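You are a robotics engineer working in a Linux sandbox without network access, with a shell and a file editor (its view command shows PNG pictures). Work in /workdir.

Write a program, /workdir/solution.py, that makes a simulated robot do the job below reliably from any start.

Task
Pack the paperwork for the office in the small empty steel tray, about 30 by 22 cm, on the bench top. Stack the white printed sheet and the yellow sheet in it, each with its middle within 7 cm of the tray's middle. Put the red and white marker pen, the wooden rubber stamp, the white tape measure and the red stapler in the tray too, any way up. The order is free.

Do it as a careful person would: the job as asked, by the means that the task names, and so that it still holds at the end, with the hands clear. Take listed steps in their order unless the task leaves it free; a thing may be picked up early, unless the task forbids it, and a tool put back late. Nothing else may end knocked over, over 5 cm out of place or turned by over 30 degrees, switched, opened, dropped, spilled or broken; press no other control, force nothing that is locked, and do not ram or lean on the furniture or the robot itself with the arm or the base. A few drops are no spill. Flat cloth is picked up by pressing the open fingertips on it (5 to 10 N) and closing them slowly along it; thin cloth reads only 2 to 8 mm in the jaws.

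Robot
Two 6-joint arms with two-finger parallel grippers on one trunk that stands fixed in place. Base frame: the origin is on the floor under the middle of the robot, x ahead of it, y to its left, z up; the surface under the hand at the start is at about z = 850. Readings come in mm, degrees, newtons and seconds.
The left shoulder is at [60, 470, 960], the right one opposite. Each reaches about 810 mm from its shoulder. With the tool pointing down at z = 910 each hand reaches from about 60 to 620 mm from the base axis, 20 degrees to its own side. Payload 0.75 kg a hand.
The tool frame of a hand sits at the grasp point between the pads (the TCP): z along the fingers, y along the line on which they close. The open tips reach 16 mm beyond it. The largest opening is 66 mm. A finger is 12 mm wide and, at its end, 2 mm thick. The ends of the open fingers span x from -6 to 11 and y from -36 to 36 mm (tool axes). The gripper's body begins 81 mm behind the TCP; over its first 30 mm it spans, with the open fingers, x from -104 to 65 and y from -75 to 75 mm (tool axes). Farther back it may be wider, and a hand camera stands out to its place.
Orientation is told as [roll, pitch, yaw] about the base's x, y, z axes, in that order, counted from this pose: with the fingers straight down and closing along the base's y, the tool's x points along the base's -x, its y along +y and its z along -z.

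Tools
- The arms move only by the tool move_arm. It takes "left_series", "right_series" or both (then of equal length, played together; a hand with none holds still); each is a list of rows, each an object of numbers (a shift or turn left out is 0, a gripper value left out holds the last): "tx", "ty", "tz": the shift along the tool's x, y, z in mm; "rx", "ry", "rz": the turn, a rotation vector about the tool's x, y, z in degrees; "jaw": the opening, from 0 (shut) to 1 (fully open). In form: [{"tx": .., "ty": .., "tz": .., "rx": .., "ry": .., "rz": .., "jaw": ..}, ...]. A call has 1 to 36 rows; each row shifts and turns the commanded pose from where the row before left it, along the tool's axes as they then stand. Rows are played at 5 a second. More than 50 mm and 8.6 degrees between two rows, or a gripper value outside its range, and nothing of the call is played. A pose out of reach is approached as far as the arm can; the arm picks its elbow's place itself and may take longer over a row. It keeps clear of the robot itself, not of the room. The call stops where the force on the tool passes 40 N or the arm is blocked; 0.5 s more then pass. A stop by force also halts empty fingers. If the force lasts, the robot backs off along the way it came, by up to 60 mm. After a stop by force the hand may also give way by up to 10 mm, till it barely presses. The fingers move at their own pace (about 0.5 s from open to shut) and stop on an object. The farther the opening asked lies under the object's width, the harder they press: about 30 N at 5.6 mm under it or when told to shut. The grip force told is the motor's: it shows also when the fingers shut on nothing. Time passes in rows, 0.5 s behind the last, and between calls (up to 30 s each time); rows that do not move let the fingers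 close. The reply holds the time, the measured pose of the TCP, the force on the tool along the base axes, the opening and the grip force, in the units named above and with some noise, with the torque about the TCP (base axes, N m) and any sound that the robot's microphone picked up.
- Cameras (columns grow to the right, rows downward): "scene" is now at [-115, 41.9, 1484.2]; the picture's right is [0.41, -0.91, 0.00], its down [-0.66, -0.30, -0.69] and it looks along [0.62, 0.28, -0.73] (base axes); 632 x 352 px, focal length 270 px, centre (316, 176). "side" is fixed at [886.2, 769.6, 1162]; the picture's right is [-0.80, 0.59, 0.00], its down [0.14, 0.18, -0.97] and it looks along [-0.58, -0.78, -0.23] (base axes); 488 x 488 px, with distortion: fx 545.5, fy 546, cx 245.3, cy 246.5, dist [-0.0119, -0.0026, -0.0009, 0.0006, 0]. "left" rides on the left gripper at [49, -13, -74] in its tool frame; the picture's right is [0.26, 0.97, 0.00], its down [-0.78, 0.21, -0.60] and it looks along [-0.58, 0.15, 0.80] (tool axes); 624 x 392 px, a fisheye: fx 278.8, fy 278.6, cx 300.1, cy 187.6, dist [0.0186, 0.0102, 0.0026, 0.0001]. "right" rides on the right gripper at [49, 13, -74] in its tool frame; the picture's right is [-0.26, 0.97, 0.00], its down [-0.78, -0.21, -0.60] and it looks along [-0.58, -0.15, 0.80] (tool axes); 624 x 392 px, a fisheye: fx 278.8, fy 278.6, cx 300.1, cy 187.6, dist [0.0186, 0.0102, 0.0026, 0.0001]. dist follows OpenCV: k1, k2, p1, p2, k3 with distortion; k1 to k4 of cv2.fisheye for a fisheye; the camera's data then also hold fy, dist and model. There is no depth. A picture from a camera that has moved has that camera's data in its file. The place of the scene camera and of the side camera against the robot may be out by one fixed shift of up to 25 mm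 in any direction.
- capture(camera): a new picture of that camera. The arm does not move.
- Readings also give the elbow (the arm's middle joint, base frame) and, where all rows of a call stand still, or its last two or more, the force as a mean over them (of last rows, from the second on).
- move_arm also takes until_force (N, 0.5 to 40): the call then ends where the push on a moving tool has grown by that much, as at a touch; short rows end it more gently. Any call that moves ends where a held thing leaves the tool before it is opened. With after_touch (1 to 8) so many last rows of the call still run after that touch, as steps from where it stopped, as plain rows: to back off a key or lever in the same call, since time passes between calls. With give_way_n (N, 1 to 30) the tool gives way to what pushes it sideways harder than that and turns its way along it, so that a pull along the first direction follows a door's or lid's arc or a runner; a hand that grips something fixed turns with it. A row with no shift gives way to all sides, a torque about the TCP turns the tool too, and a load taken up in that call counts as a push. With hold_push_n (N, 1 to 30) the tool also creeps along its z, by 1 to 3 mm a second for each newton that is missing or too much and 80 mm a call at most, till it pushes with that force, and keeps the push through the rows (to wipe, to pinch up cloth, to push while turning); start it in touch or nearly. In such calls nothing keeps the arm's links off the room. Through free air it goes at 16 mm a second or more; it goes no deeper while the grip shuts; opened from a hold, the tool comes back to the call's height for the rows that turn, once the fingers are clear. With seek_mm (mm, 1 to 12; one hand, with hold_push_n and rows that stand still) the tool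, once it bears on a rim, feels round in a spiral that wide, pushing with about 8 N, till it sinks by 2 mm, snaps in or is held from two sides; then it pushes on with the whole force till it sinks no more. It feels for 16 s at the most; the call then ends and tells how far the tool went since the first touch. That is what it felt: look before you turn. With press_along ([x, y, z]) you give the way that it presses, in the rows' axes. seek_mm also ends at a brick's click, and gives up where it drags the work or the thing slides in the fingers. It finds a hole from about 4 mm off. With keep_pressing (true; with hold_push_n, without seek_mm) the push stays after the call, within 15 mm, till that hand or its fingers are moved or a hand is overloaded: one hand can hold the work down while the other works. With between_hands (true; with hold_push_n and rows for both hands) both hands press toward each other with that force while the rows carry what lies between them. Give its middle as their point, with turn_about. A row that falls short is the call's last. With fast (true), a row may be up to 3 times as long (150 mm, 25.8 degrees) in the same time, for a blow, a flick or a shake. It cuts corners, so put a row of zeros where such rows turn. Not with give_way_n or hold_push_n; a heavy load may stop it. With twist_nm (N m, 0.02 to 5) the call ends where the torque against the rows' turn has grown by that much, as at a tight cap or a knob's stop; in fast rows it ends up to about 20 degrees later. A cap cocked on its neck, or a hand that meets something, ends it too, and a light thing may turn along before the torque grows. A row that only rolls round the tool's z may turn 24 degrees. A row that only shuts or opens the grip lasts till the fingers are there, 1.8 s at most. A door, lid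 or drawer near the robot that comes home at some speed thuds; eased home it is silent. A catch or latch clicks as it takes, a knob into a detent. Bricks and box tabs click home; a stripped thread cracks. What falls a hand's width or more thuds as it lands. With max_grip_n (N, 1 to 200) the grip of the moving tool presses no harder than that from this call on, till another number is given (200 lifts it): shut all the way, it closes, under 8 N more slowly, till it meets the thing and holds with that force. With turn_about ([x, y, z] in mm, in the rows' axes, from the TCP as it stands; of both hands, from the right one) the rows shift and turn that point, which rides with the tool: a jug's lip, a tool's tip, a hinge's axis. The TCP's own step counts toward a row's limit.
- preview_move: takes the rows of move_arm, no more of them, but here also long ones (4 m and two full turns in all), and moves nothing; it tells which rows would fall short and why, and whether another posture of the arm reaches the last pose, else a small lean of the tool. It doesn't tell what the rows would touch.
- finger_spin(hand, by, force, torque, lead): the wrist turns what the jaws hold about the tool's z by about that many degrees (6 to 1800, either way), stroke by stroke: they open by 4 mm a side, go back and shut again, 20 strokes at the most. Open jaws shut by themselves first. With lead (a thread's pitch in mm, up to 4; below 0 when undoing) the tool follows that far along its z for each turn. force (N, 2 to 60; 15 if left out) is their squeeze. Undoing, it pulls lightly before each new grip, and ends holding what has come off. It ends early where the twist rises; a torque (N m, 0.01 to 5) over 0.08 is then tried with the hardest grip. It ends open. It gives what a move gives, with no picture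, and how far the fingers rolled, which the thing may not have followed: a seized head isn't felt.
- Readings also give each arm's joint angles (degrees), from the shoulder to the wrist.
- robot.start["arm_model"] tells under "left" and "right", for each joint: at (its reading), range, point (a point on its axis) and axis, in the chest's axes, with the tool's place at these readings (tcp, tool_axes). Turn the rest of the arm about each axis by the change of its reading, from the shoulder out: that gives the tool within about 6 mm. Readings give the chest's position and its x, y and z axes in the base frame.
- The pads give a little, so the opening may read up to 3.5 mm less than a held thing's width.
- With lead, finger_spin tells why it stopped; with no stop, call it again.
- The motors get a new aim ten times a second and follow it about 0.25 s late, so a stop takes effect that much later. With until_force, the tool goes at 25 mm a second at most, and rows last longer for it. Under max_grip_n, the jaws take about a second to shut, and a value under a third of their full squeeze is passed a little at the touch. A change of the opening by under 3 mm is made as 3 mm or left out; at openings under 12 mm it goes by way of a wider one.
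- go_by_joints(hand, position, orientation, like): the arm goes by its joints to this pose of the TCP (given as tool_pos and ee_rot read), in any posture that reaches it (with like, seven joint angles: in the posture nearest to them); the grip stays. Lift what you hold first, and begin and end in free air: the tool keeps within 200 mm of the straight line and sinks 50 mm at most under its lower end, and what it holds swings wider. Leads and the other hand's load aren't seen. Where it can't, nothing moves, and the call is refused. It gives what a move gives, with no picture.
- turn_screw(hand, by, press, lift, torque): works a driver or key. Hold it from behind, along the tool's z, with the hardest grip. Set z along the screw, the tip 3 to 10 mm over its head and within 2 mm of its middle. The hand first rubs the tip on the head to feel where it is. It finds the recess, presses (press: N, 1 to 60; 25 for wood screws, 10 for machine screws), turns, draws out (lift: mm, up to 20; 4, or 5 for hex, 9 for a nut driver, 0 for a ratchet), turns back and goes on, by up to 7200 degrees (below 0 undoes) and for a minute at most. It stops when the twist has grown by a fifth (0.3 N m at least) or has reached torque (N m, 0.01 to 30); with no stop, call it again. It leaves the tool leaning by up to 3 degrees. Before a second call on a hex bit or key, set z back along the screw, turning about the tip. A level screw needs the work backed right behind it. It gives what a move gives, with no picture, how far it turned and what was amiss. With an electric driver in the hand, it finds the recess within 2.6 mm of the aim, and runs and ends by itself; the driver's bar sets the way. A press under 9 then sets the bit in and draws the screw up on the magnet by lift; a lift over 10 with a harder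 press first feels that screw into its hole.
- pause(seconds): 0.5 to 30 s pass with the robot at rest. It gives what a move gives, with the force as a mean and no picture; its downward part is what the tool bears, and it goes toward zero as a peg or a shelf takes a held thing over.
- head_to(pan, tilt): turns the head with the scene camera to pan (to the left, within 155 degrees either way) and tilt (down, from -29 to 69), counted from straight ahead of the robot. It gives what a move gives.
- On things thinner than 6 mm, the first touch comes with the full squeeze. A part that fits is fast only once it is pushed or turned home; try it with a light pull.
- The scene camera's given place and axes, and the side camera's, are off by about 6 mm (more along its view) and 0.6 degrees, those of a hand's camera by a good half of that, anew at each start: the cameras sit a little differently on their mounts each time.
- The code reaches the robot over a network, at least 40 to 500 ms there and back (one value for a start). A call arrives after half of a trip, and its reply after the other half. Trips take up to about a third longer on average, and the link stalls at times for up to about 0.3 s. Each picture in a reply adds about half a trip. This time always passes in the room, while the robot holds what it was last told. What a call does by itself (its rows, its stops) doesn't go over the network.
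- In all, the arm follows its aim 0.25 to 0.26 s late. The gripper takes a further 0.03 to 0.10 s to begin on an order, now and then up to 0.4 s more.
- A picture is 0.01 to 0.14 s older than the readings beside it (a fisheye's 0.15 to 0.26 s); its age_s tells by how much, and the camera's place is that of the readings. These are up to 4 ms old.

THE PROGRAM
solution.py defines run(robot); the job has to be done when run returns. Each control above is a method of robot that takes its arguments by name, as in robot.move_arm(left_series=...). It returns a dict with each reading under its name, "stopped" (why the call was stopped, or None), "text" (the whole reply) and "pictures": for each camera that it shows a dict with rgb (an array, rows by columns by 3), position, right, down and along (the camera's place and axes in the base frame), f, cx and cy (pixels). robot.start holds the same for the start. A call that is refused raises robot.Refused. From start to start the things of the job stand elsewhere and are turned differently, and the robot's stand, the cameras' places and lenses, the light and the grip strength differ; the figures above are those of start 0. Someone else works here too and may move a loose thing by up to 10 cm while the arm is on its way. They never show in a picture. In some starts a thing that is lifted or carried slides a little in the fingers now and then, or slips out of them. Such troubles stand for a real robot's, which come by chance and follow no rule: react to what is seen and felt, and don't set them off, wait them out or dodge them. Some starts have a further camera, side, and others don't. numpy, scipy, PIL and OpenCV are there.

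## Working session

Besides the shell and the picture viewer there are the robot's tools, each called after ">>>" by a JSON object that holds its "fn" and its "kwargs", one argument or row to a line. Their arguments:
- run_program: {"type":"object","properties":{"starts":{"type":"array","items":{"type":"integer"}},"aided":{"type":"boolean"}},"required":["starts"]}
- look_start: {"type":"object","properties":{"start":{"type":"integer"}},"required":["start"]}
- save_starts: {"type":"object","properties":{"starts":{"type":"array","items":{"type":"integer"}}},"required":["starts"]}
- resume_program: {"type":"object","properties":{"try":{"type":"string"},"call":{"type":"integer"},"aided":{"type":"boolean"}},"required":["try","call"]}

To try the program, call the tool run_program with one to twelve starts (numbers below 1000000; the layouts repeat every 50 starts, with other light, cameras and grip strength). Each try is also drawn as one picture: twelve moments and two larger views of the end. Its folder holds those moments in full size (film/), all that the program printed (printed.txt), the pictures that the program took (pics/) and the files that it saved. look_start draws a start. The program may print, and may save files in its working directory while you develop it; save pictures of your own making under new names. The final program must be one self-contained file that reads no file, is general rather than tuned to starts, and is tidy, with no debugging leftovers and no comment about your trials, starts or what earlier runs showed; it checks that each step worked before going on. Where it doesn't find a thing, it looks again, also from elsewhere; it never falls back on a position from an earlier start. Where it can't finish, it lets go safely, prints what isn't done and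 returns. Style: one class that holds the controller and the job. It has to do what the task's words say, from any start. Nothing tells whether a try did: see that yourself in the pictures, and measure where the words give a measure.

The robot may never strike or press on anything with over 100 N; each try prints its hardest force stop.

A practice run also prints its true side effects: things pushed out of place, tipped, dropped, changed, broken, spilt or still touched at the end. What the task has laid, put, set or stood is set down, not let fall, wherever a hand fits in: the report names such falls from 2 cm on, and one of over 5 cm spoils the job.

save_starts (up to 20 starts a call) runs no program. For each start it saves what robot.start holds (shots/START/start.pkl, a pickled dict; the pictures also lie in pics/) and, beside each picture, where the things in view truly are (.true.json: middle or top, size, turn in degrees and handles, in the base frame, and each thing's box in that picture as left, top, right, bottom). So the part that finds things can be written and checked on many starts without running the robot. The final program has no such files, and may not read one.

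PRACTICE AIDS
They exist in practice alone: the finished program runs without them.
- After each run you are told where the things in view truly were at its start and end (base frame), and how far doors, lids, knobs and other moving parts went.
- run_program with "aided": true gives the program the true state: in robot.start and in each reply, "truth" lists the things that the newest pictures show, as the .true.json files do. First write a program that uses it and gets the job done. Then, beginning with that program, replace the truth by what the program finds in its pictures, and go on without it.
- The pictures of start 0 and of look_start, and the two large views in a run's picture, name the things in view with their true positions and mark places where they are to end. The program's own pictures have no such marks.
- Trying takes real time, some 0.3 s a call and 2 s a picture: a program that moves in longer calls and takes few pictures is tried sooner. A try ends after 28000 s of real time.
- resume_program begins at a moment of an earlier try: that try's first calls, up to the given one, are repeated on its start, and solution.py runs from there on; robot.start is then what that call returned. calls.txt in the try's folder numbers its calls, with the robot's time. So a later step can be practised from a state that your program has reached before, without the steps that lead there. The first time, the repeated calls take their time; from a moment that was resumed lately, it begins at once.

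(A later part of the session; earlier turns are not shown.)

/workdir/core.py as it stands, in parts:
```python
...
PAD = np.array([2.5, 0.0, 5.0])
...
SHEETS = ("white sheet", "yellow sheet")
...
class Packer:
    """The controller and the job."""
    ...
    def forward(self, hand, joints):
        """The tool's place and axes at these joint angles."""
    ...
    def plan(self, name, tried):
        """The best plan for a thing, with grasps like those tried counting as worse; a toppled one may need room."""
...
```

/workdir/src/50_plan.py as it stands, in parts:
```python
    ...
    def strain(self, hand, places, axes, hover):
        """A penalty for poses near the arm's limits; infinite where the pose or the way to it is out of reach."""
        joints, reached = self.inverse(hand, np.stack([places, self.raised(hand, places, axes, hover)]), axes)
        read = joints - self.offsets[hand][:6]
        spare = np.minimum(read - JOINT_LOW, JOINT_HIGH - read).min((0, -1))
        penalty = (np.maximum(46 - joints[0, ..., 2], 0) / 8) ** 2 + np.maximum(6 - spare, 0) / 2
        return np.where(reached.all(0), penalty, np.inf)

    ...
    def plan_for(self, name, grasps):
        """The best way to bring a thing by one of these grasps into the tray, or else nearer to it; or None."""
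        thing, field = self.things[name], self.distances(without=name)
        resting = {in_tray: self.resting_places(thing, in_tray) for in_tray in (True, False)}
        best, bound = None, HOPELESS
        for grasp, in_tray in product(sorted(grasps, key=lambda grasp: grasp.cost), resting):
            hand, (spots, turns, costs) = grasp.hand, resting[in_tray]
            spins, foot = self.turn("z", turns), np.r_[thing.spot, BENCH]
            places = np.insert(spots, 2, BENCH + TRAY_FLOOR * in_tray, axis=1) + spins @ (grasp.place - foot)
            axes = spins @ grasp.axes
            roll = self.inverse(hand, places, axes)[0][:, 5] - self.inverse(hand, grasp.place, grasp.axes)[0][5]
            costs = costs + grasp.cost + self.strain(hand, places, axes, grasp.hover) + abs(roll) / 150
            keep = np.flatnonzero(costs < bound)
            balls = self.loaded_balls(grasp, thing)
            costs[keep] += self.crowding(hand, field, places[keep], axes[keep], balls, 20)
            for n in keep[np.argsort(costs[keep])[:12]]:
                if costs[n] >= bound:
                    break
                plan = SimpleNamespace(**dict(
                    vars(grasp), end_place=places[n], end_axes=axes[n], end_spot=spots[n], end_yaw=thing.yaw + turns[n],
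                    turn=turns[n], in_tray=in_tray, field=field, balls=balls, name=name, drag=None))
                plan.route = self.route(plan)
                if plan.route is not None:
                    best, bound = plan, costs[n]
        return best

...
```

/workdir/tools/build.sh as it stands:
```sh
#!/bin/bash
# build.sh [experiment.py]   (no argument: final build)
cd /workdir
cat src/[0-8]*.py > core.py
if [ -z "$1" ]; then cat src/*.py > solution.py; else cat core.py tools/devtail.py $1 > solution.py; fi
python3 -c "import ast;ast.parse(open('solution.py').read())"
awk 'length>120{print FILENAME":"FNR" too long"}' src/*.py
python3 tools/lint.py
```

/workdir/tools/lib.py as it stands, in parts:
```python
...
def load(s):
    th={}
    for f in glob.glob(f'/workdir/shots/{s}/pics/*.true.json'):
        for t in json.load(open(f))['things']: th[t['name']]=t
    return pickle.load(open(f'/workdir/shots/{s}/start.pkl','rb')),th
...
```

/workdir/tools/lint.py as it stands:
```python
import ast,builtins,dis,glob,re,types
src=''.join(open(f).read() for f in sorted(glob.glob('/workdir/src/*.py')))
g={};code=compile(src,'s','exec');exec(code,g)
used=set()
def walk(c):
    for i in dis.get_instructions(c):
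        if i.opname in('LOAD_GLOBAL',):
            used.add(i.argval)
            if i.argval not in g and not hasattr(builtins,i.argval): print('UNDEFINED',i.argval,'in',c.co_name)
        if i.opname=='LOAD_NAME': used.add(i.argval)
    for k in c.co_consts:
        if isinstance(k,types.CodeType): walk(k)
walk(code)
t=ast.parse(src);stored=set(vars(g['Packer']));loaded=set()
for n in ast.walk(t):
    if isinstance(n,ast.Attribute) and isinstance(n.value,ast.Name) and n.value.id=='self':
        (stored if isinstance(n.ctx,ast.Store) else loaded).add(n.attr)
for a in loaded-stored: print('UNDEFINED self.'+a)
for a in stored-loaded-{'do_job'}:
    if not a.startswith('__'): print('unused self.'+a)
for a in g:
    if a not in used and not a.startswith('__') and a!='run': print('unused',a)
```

View /workdir/view/m41.png

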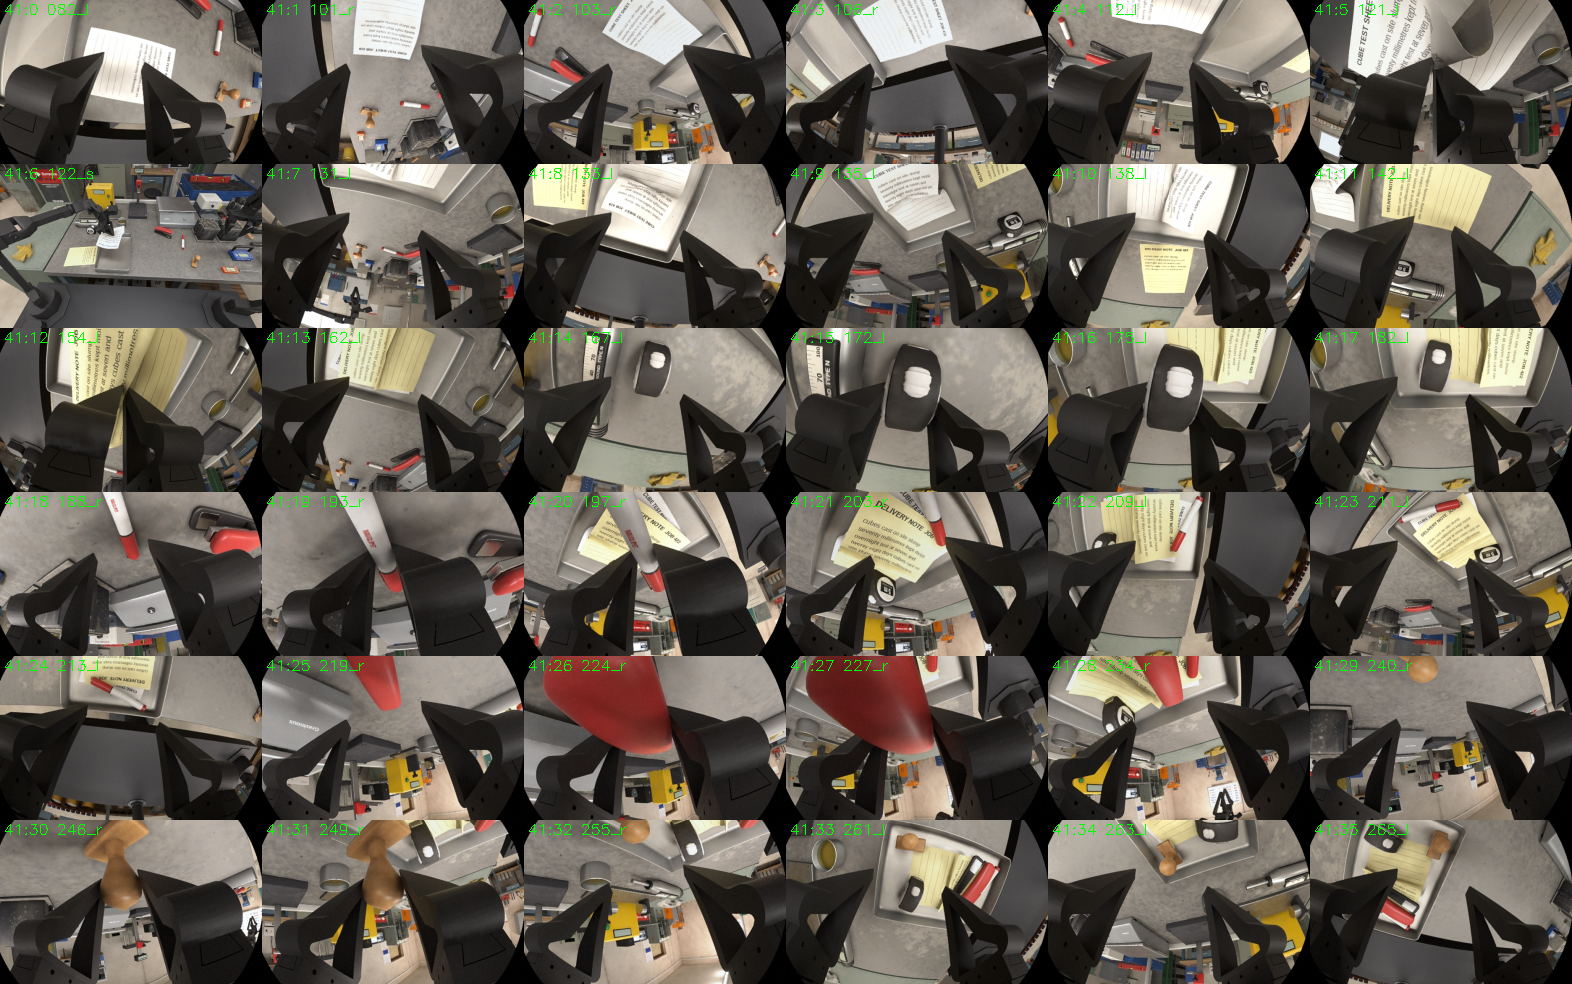

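View /workdir/view/m43.png

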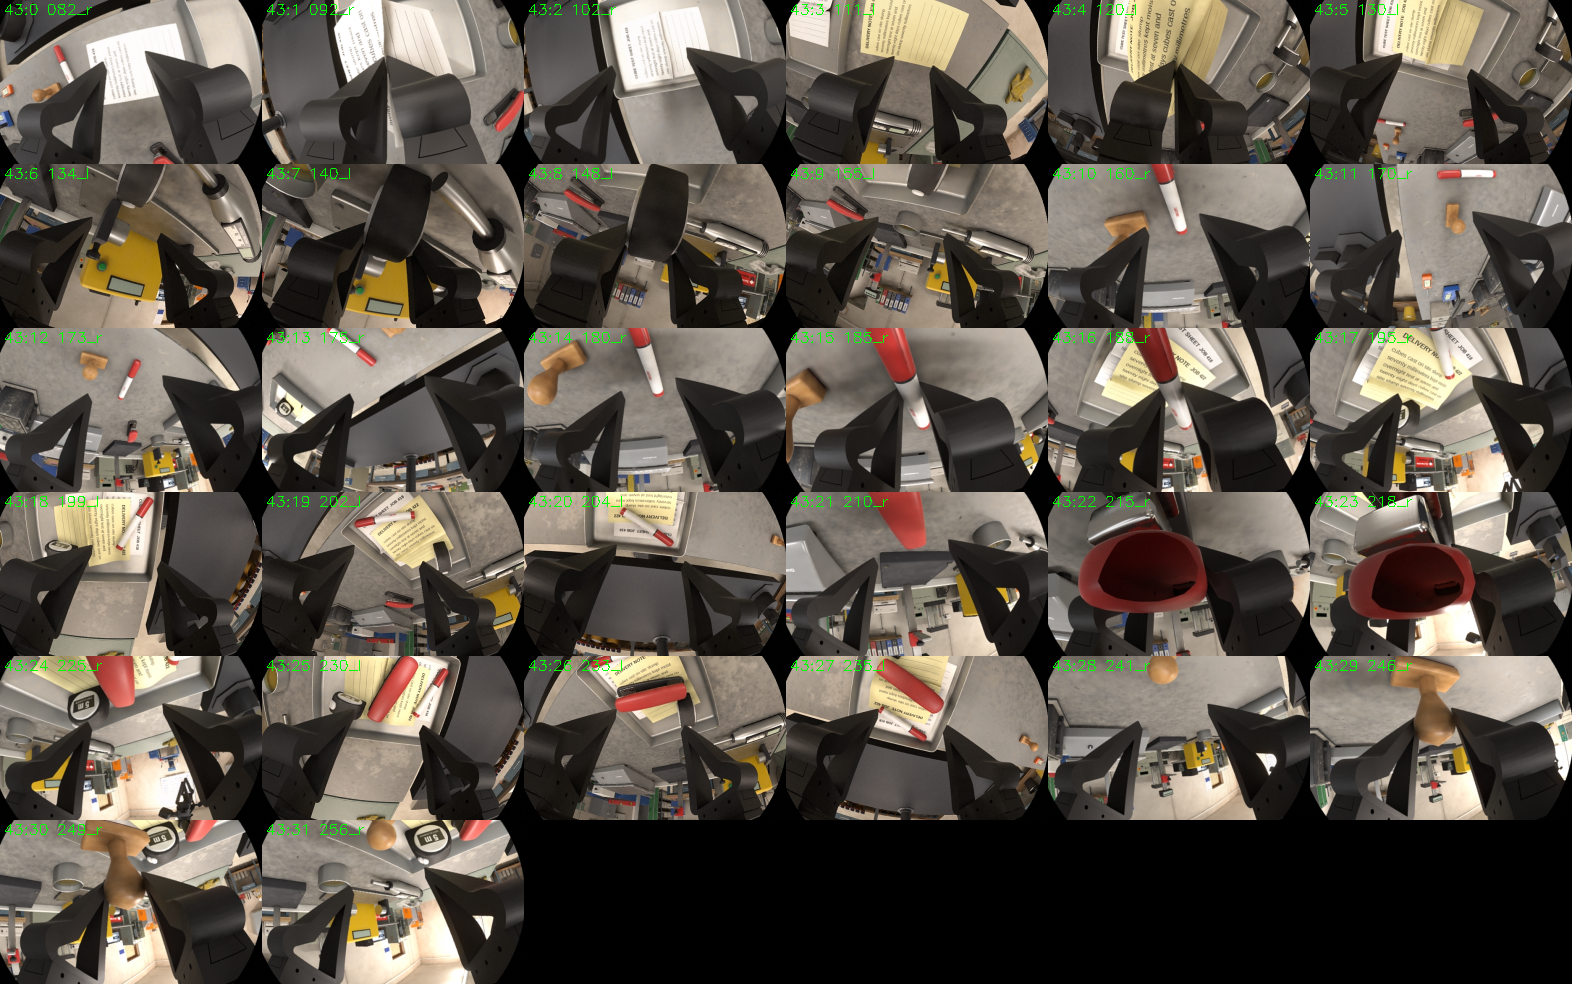

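View /workdir/view/m44.png

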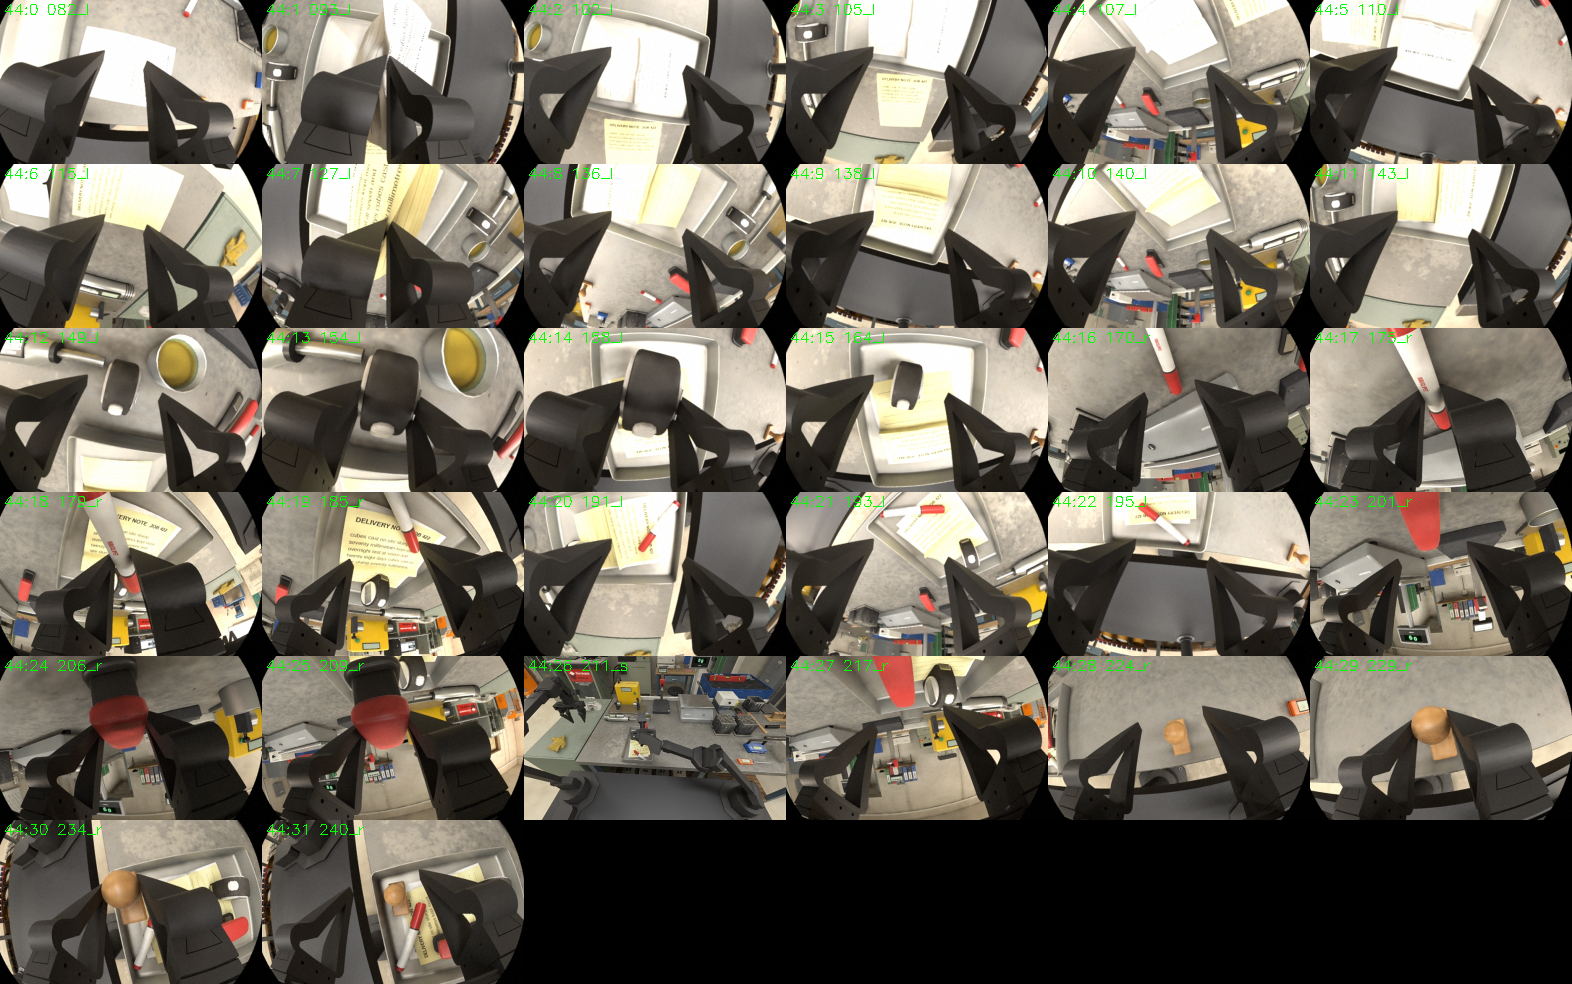

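View /workdir/view/m45.png

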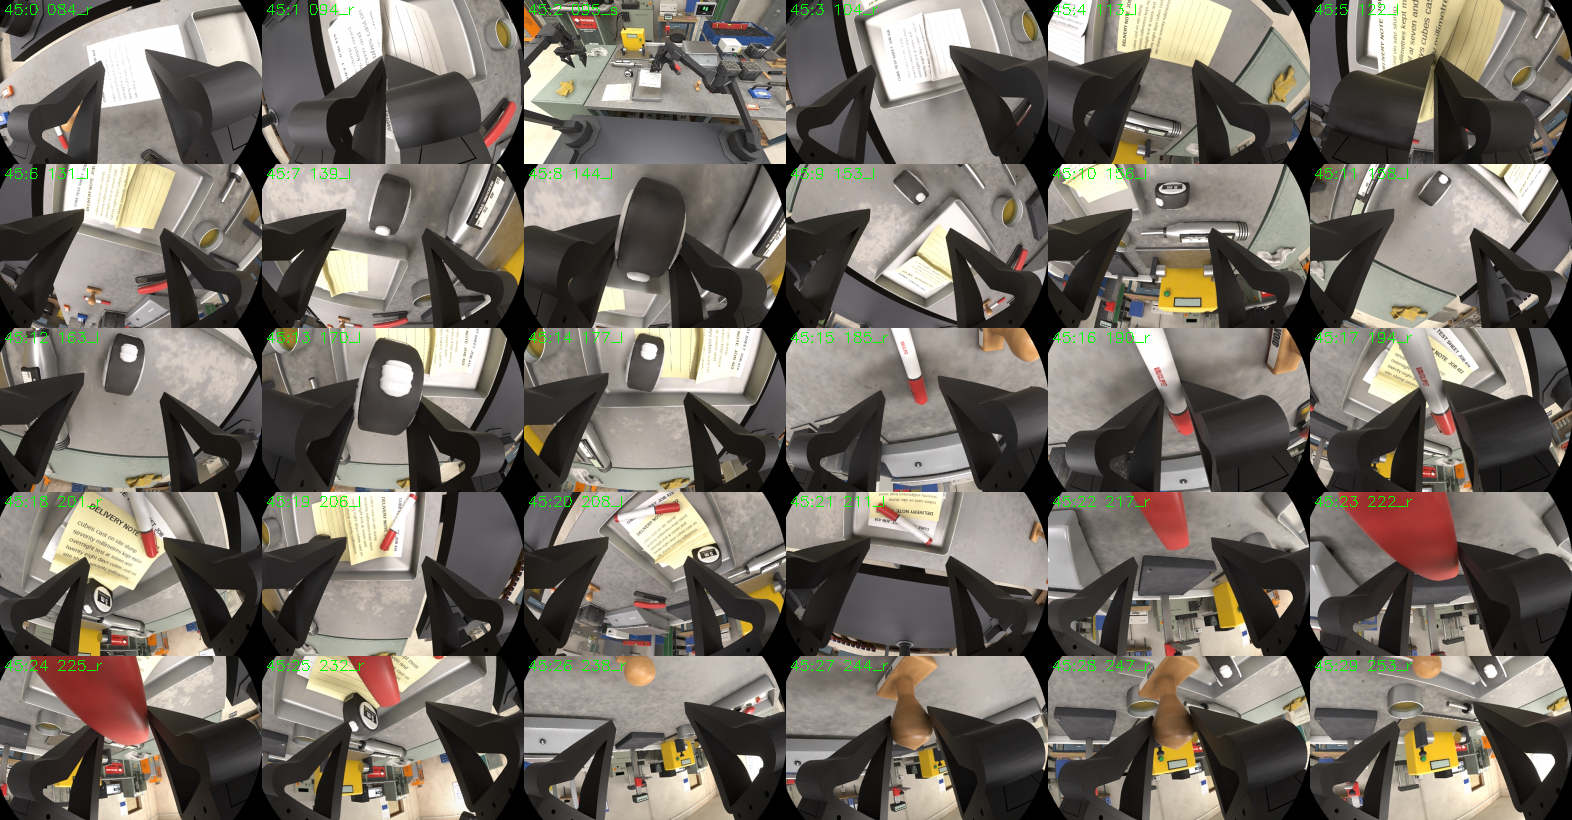

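```bash
cd /workdir && cat tools/off.py | head -30; ls runs/*/data.pkl | wc -l; cat > tools/dry7.py <<'E'
"""sheet plans on saved worlds: hand, lean, swing, cost"""
import sys; sys.path.insert(0,'tools')
from off import *
cv2.setNumThreads(1)
def one(r):
    d=pickle.load(open(f'runs/{r}/data.pkl','rb'));w=d['world']
    P=Packer.__new__(Packer);P.offsets=d['offsets'];P.things,P.front,P.ground=dict(d['history'][0][1]),w['front'],w['ground']
    o=f"{int(r[9:])%50:2} "
    for n in SHEETS:
        if n not in P.things: continue
        p=P.plan(n,[])
        if not p: o+=' NONE';continue
        ax=P.forward(p.hand,p.route)[1];h=np.unwrap(np.arctan2(ax[:,1,1],ax[:,0,1]))
        o+=f" | {n[0]} {P.things[n].spot.round().astype(int)} y{P.things[n].yaw%180:4.0f} {p.hand[0]}{p.lean[0]:+3d} swing {np.degrees(h[-1]-h[0]):5.0f} cost {p.cost:4.1f} g{((p.place+p.axes@PAD-P.things[n].place)@P.things[n].axes)[:2].round().astype(int)} in {int(p.in_tray)} off {np.linalg.norm(p.end_spot-P.things['tray'].spot):3.0f}"
    return o
if __name__=='__main__':
    import multiprocessing as mp
    seen={}
    for f in sorted(glob.glob('runs/*/data.pkl'),reverse=True):
        r=f.split('/')[1]
        try:
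            d=pickle.load(open(f,'rb'))
            if 'world' in d and d.get('history') and len(d['history'][0][1])>=7: seen.setdefault(int(r[9:])%50,r)
        except Exception as e: pass
    with mp.Pool(os.cpu_count()) as pool:
        for o in pool.imap(one,[seen[k] for k in sorted(seen)]): print(o,flush=True)
E
nproc; time python3 tools/dry7.py 2>&1 | tee view/dry7_a.txt | cut -c1-190
```

```text
"""offline: a Packer fed with saved views"""
import sys,pickle,os,importlib,time
sys.path.insert(0,'/workdir');sys.path.insert(0,'/workdir/tools')
os.system('cd /workdir; cat src/[0-8]*.py > core.tmp$$; mv core.tmp$$ core.py')
from lib import *
import core
from core import *
def off(run):
    d=pickle.load(open(f'/workdir/runs/{run}/data.pkl','rb'))
    if 'views' not in d:
        import glob
        d['views']=sum([pickle.load(open(f,'rb')) for f in sorted(glob.glob(f'/workdir/runs/{run}/views*.pkl'))],[])
    P=Packer.__new__(Packer);P.offsets=d['offsets'];P.mount=d['mount'];P.note=lambda *a:None;P.data=d
    V=[SimpleNamespace(**v) for v in d['views']]
    for v in V: v.clear=P.clear_pixels(v,v.reply.get(v.camera+'_width'))
    return P,V
SETS=['006_start0','005_start1','005_start2']+[f'006_start{i}' for i in range(3,14)]
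def virt(P,v,c,half=60,n=300,up=(0,0,1)):
    """pinhole crop aimed at c; returns image and projector"""
    c=np.array(c,float);z=c-v.place;D=np.linalg.norm(z);z/=D
    up=np.array(up,float)
    if abs(z@up)>0.98: up=np.array([1,0,0.])
    x=np.cross(z,up);x/=np.linalg.norm(x);y=np.cross(z,x)
    g=(np.arange(n)+.5-n/2)*2*half/n
    pts=c+g[None,:,None]*x+g[:,None,None]*y
    im=cv2.remap(v.rgb,P.project(v,pts),None,cv2.INTER_CUBIC)
    def pr(p):
        q=np.asarray(p,float)-v.place;s=D/(q@z)
        return np.stack([q@x*s,q@y*s],-1)*n/2/half+n/2-.5
    return im,pr
151
2
 0  | w [400 218] y 147 l +0 swing    24 cost  0.0 g[0 0] in 1 off   0 | y [427 214] y  98 l +0 swing    73 cost  0.0 g[0 0] in 1 off   0
 1  | w [354 -43] y  85 l+10 swing    91 cost  0.3 g[0 0] in 1 off   0 | y [356 438] y  97 l +0 swing   -93 cost  0.0 g[0 0] in 1 off   0
 2  | w [361 -46] y  84 l+15 swing    87 cost  0.6 g[0 0] in 1 off   0 | y [368 435] y  96 l +0 swing   -89 cost  0.0 g[0 0] in 1 off   0
 3  | w [358 -87] y  85 l+30 swing    87 cost  2.9 g[0 0] in 1 off   8 | y [355 393] y  97 l +0 swing   -93 cost  0.0 g[0 0] in 1 off   0
 4  | w [ 359 -142] y  86 r+25 swing   -85 cost  1.6 g[0 0] in 1 off  11 | y [354 340] y  98 l +0 swing   -89 cost  0.0 g[0 0] in 1 off   0
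 5  | w [411 -91] y  84 l-45 swing   -85 cost  5.7 g[0 0] in 1 off  16 | y [414 390] y  96 l +0 swing   -93 cost  0.0 g[0 0] in 1 off   0
 6  | w [354 -93] y  85 l+35 swing   275 cost  3.3 g[0 0] in 1 off   8 | y [354 389] y  97 l +0 swing   -89 cost  0.0 g[0 0] in 1 off   0
 7  | w [354 -86] y  85 l-30 swing    91 cost  2.8 g[0 0] in 1 off   8 | y [352 394] y  97 l +0 swing   -89 cost  0.0 g[0 0] in 1 off   0
 8  | w [ 359 -138] y  86 r+35 swing  -274 cost  4.2 g[ 0 15] in 1 off  16 | y [356 340] y  97 l +0 swing   -93 cost  0.0 g[0 0] in 1 off   0
 9  | w [361 -94] y  84 l+35 swing   275 cost  3.5 g[0 0] in 1 off   8 | y [367 386] y  96 l +0 swing   -93 cost  0.0 g[0 0] in 1 off   0
10  | w [410 -94] y  84 l-45 swing   -85 cost  6.3 g[0 0] in 1 off  16 | y [414 386] y  96 l +0 swing   -89 cost  0.0 g[0 0] in 1 off   0
11  | w [ 412 -143] y  84 r-25 swing    85 cost  1.6 g[0 0] in 1 off   8 | y [416 340] y  96 l +0 swing   -95 cost  0.0 g[0 0] in 1 off   0
12  | w [406 -41] y  85 l+20 swing    91 cost  1.1 g[0 0] in 1 off   0 | y [408 442] y  97 l +0 swing   -93 cost  0.0 g[0 0] in 1 off   0
13  | w [ 363 -191] y  85 r-15 swing    91 cost  0.6 g[0 0] in 1 off   8 | y [366 290] y  97 l +0 swing   -93 cost  0.0 g[0 0] in 1 off   0
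14  | w [358 -40] y  85 l+10 swing    91 cost  0.3 g[0 0] in 1 off   0 | y [360 442] y  97 l +0 swing   -93 cost  0.0 g[0 0] in 1 off   0
15  | w [ 359 -139] y  86 r+25 swing   -85 cost  1.6 g[0 0] in 1 off  11 | y [354 340] y  97 l +0 swing   -93 cost  0.0 g[0 0] in 1 off   0
16  | w [410 -92] y  85 l-45 swing   -85 cost  6.0 g[0 0] in 1 off  16 | y [410 390] y  97 l +0 swing   -93 cost  0.0 g[0 0] in 1 off   0
17  | w [ 361 -193] y  85 r -5 swing    97 cost  0.1 g[0 0] in 1 off  11 | y [363 289] y  97 l +0 swing   -87 cost  0.0 g[0 0] in 1 off   0
18  | w [361 -88] y  85 l+35 swing   275 cost  3.2 g[0 0] in 1 off   8 | y [360 391] y  97 l +0 swing   -89 cost  0.0 g[0 0] in 1 off   0
19  | w [360 -43] y  84 l+10 swing    91 cost  0.4 g[0 0] in 1 off   0 | y [365 435] y  96 l +0 swing   -89 cost  0.0 g[0 0] in 1 off   0
20  | w [360 -96] y  84 l+35 swing   275 cost  3.7 g[0 0] in 1 off   8 | y [366 386] y  96 l +0 swing   -93 cost  0.0 g[0 0] in 1 off   0
21  | w [412 -40] y  85 l+20 swing    86 cost  1.3 g[0 0] in 1 off   0 | y [411 441] y  97 l +0 swing   -90 cost  0.0 g[0 0] in 1 off   0
22  | w [360 -96] y  85 l+35 swing   278 cost  3.8 g[0 0] in 1 off   8 | y [362 386] y  97 l +0 swing   -90 cost  0.0 g[0 0] in 1 off   0
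23  | w [406 -40] y  85 l+20 swing    87 cost  1.1 g[0 0] in 1 off   0 | y [407 443] y  97 l +0 swing   -89 cost  0.0 g[0 0] in 1 off   0
24  | w [360 -90] y  85 l+30 swing    83 cost  3.5 g[0 0] in 1 off   0 | y [358 392] y  97 l +0 swing   -93 cost  0.0 g[0 0] in 1 off   0
25  | w [ 364 -191] y  85 r-15 swing    91 cost  0.6 g[0 0] in 1 off   8 | y [366 290] y  97 l +0 swing   -94 cost  0.0 g[0 0] in 1 off   0
26  | w [363 -88] y  86 l+35 swing   275 cost  3.2 g[0 0] in 1 off   8 | y [358 394] y  97 l +0 swing   -93 cost  0.0 g[0 0] in 1 off   0
27  | w [ 410 -142] y  84 r+30 swing  -269 cost  2.2 g[0 0] in 1 off  18 | y [413 340] y  96 l +0 swing   -93 cost  0.0 g[0 0] in 1 off   0
28  | w [382  90] y  15 l +0 swing    -7 cost  0.0 g[0 0] in 1 off   0 | y [378  70] y   2 l +0 swing     2 cost  0.0 g[0 0] in 1 off   0
29  | w [ 361 -141] y  85 r-25 swing    87 cost  1.6 g[0 0] in 1 off   8 | y [360 340] y  97 l +0 swing   -93 cost  0.0 g[0 0] in 1 off   0
30  | w [439 126] y  14 l +0 swing   -10 cost  0.0 g[0 0] in 1 off   0 | y [436 142] y   7 l +0 swing    -3 cost  0.0 g[0 0] in 1 off   0
31  | w [362 -34] y  87 l+10 swing    91 cost  0.2 g[0 0] in 1 off   0 | y [350 448] y  99 l +0 swing   -93 cost  0.0 g[0 0] in 1 off   0
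32  | w [358 -39] y  85 l+10 swing    91 cost  0.2 g[0 0] in 1 off   0 | y [358 442] y  97 l +0 swing   -93 cost  0.0 g[0 0] in 1 off   0
33  | w [363 -94] y  84 l+35 swing   275 cost  3.6 g[0 0] in 1 off   8 | y [366 386] y  96 l +0 swing   -93 cost  0.0 g[0 0] in 1 off   0
34  | w [362 -88] y  85 l+35 swing   275 cost  3.2 g[0 0] in 1 off   8 | y [360 392] y  97 l +0 swing   -89 cost  0.0 g[0 0] in 1 off   0
35  | w [360 -84] y  86 l+30 swing    87 cost  2.6 g[0 0] in 1 off   0 | y [356 398] y  97 l +0 swing   -93 cost  0.0 g[0 0] in 1 off   0
36  | w [362 -40] y  85 l+10 swing    91 cost  0.3 g[0 0] in 1 off   0 | y [362 442] y  97 l +0 swing   -89 cost  0.0 g[0 0] in 1 off   0
37  | w [ 364 -144] y  85 r+25 swing   -85 cost  1.6 g[0 0] in 1 off  11 | y [366 336] y  97 l +0 swing   -93 cost  0.0 g[0 0] in 1 off   0
47  | w [358 -94] y  84 l+35 swing   275 cost  3.4 g[0 0] in 1 off   8 | y [362 386] y  96 l +0 swing   -89 cost  0.0 g[0 0] in 1 off   0
real	1m40.879s
user	3m8.407s
sys	0m3.210s
```

```bash
cd /workdir && python3 - <<'E'
p='src/50_plan.py';s=open(p).read()
a="""            costs = costs + grasp.cost + self.strain(hand, places, axes, grasp.hover) + abs(roll) / 150
"""
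b=a+"""            costs += 5 * grasp.flat * (abs(roll) > 180)  # a hanging sheet is best swung the short way round
"""
assert s.count(a)==1
open(p,'w').write(s.replace(a,b))
E
python3 tools/dry7.py > view/dry7_b.txt 2>&1; diff view/dry7_a.txt view/dry7_b.txt | grep '^>' | cut -c1-90
```

```text
>  5  | w [411 -91] y  84 l-45 swing   -77 cost  5.7 g[0 0] in 1 off  18 | y [414 390] y  
>  6  | w [354 -93] y  85 l+30 swing    87 cost  3.5 g[0 0] in 1 off   8 | y [354 389] y  
>  8  | w [ 359 -138] y  86 r-45 swing    86 cost  5.1 g[0 0] in 1 off  18 | y [356 340] y
>  9  | w [361 -94] y  84 l-35 swing   -85 cost  3.8 g[0 0] in 1 off  16 | y [367 386] y  
> 10  | w [410 -94] y  84 l-45 swing   -85 cost  6.3 g[0 0] in 1 off  23 | y [414 386] y  
> 16  | w [410 -92] y  85 l-45 swing   -77 cost  6.0 g[0 0] in 1 off  18 | y [410 390] y  
> 18  | w [361 -88] y  85 l+30 swing    83 cost  3.2 g[0 0] in 1 off   8 | y [360 391] y  
> 20  | w [360 -96] y  84 l-35 swing   -81 cost  4.1 g[0 0] in 1 off   8 | y [366 386] y  
> 22  | w [360 -96] y  85 l-35 swing   -82 cost  4.2 g[0 0] in 1 off  11 | y [362 386] y  
> 26  | w [363 -88] y  86 l+30 swing    83 cost  3.4 g[0 0] in 1 off   0 | y [358 394] y  
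> 27  | w [ 410 -142] y  84 r-30 swing    83 cost  2.2 g[0 0] in 1 off  16 | y [413 340] y
> 33  | w [363 -94] y  84 l-35 swing   -85 cost  3.9 g[0 0] in 1 off  16 | y [366 386] y  
> 34  | w [362 -88] y  85 l+30 swing    83 cost  3.2 g[0 0] in 1 off   8 | y [360 392] y  
> 47  | w [358 -94] y  84 l-35 swing   -85 cost  3.6 g[0 0] in 1 off  16 | y [362 386] y  
```

```bash
cd /workdir && head -c 1500 tools/hang.py; echo; head -c 1500 tools/sheets.py; echo; head -c 1200 tools/ends.py
```

```text
import sys; sys.path.insert(0,'tools')
from off import *
import re,glob
rows=[]
for r in sorted(x for a in sys.argv[1:] for x in glob.glob(a)):
    if not os.path.exists(r+'/views0.pkl'): continue
    L=open(r+'/log.txt').read()
    if 'PLAN yellow' not in L or 'FAULT' in L: continue
    P,V=off(os.path.basename(r))
    for k,N in (('white','cube test sheet'),('yellow','delivery note')):
        m=re.search(r'PLAN %s sheet (\w+) \[ *(-?\d+)(?:(?!PLAN).)*?v(\d+)\] down True \w+ at \[([^\]]*)\](?:(?!PLAN).)*?held True \w+ at \[([^\]]*)\][^\n]* w ([\d.]+) ([\d.]+)(?:(?!PLAN).)*?lifted True[^\n]* w ([\d.]+)'%k,L,re.S)
        if not m: continue
        h,i=m[1],int(m[3]);t0,t1,t2=(V[i+j].truth[N] for j in range(3))
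        t2=next(v.truth[N] for v in V[i+2:] if v.truth[N]['top_z']<980);key='own_corners';c0,c1=np.array(t0[key],float),np.array(t1[key],float)
        p,ax=P.forward(h,V[i+1].joints+P.offsets[h][:6]);_,ax0=P.forward(h,V[i].joints+P.offsets[h][:6])
        u=c0[:2].mean(0)-c0[2:].mean(0);u/=np.linalg.norm(u);s=np.sign(u@ax0[:,1])
        x0,x1=((np.array(m[j].split(),float)+ax0[:,2]*16-c0.mean(0))@u for j in (4,5))
        y=(c1-p)@ax[:,1]*s;z=c1[:,2]-p[2]
        rows.append((r[5:],k[0],h[0],int(m[2]),x0,x1,float(m[6]),float(m[7]),float(m[8]),y[:2].mean(),-y[2:].mean(),z[:2].mean(),z[2:].mean(),t2['lies_open'],t2['top_z']-853,min(y[0]-y[3],y[1]-y[2]),np.degrees(np.arcsin(u@ax0[:,0]/np.linalg.norm(ax0[:2,0])))))
pickle.dump(rows,open('/tmp/hang.pkl','wb'));print(len(ro
"""sheets.py GLOB..: state of the sheets after each release and at the end, and solids' final offsets/tilts"""
import sys,glob,pickle,re,numpy as np
N={'W':'cube test sheet','Y':'delivery note'}
for r in sorted(x for a in sys.argv[1:] for x in glob.glob(a)):
    V=sum([pickle.load(open(f,'rb')) for f in sorted(glob.glob(r+'/views*.pkl'))],[]);L=open(r+'/log.txt').read()
    def st(i,k):
        T=V[i]['truth'];t=T[N[k]];return f"{k}{np.linalg.norm(np.subtract(t['centre'],T['sample tray']['centre'])[:2]):3.0f} o{t['lies_open']*100:3.0f} h{t['top_z']-853:3.0f}"
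    at=lambda n:int(re.search(r' v(\d+)\] (NO)?PLAN '+n,L)[1])
    a,b,c=at('yellow'),at('tape'),at('marker');T=V[-1]['truth']
    print(r[5:8],r[14:],'1:',st(a,'W'),'| 2:',st(b,'W'),st(b,'Y'),'| tape:',st(c,'Y')[-4:],'| end:',st(-1,'W'),st(-1,'Y'),'| z',*[round(T[n]['centre'][2]-850) for n in('tape measure','marker pen','stapler','rubber stamp')])

import sys,glob,cv2,numpy as np
ims=[]
for r in sorted(glob.glob(sys.argv[1])):
    im=cv2.imread(sorted(glob.glob(r+'/film/*'))[-1]);h,w=im.shape[:2]
    im=cv2.resize(im[int(h*.2):int(h*.8),int(w*.2):int(w*.65)],None,fx=430/(w*.45),fy=430/(w*.45),interpolation=cv2.INTER_CUBIC)[:320,:428]
    cv2.putText(im,r.split('_')[-1],(3,16),0,0.6,(0,255,0),2);ims.append(im)
while len(ims)%3: ims.append(ims[0]*0)
cv2.imwrite('view/m.png',np.vstack([np.hstack(ims[i:i+3]) for i in range(0,len(ims),3)]))
```

```bash
cd /workdir && tools/build.sh && cp solution.py exp/final_059.py && rm -rf exp/src_059 && cp -r src exp/src_059 && diff solution.py exp/final_054.py; python3 -c "import ast;ast.parse(open('solution.py').read())"; awk 'length>120' solution.py | wc -l
```

```text
899d898
<             costs += 5 * grasp.flat * (abs(roll) > 180)  # a hanging sheet is best swung the short way round
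0
```

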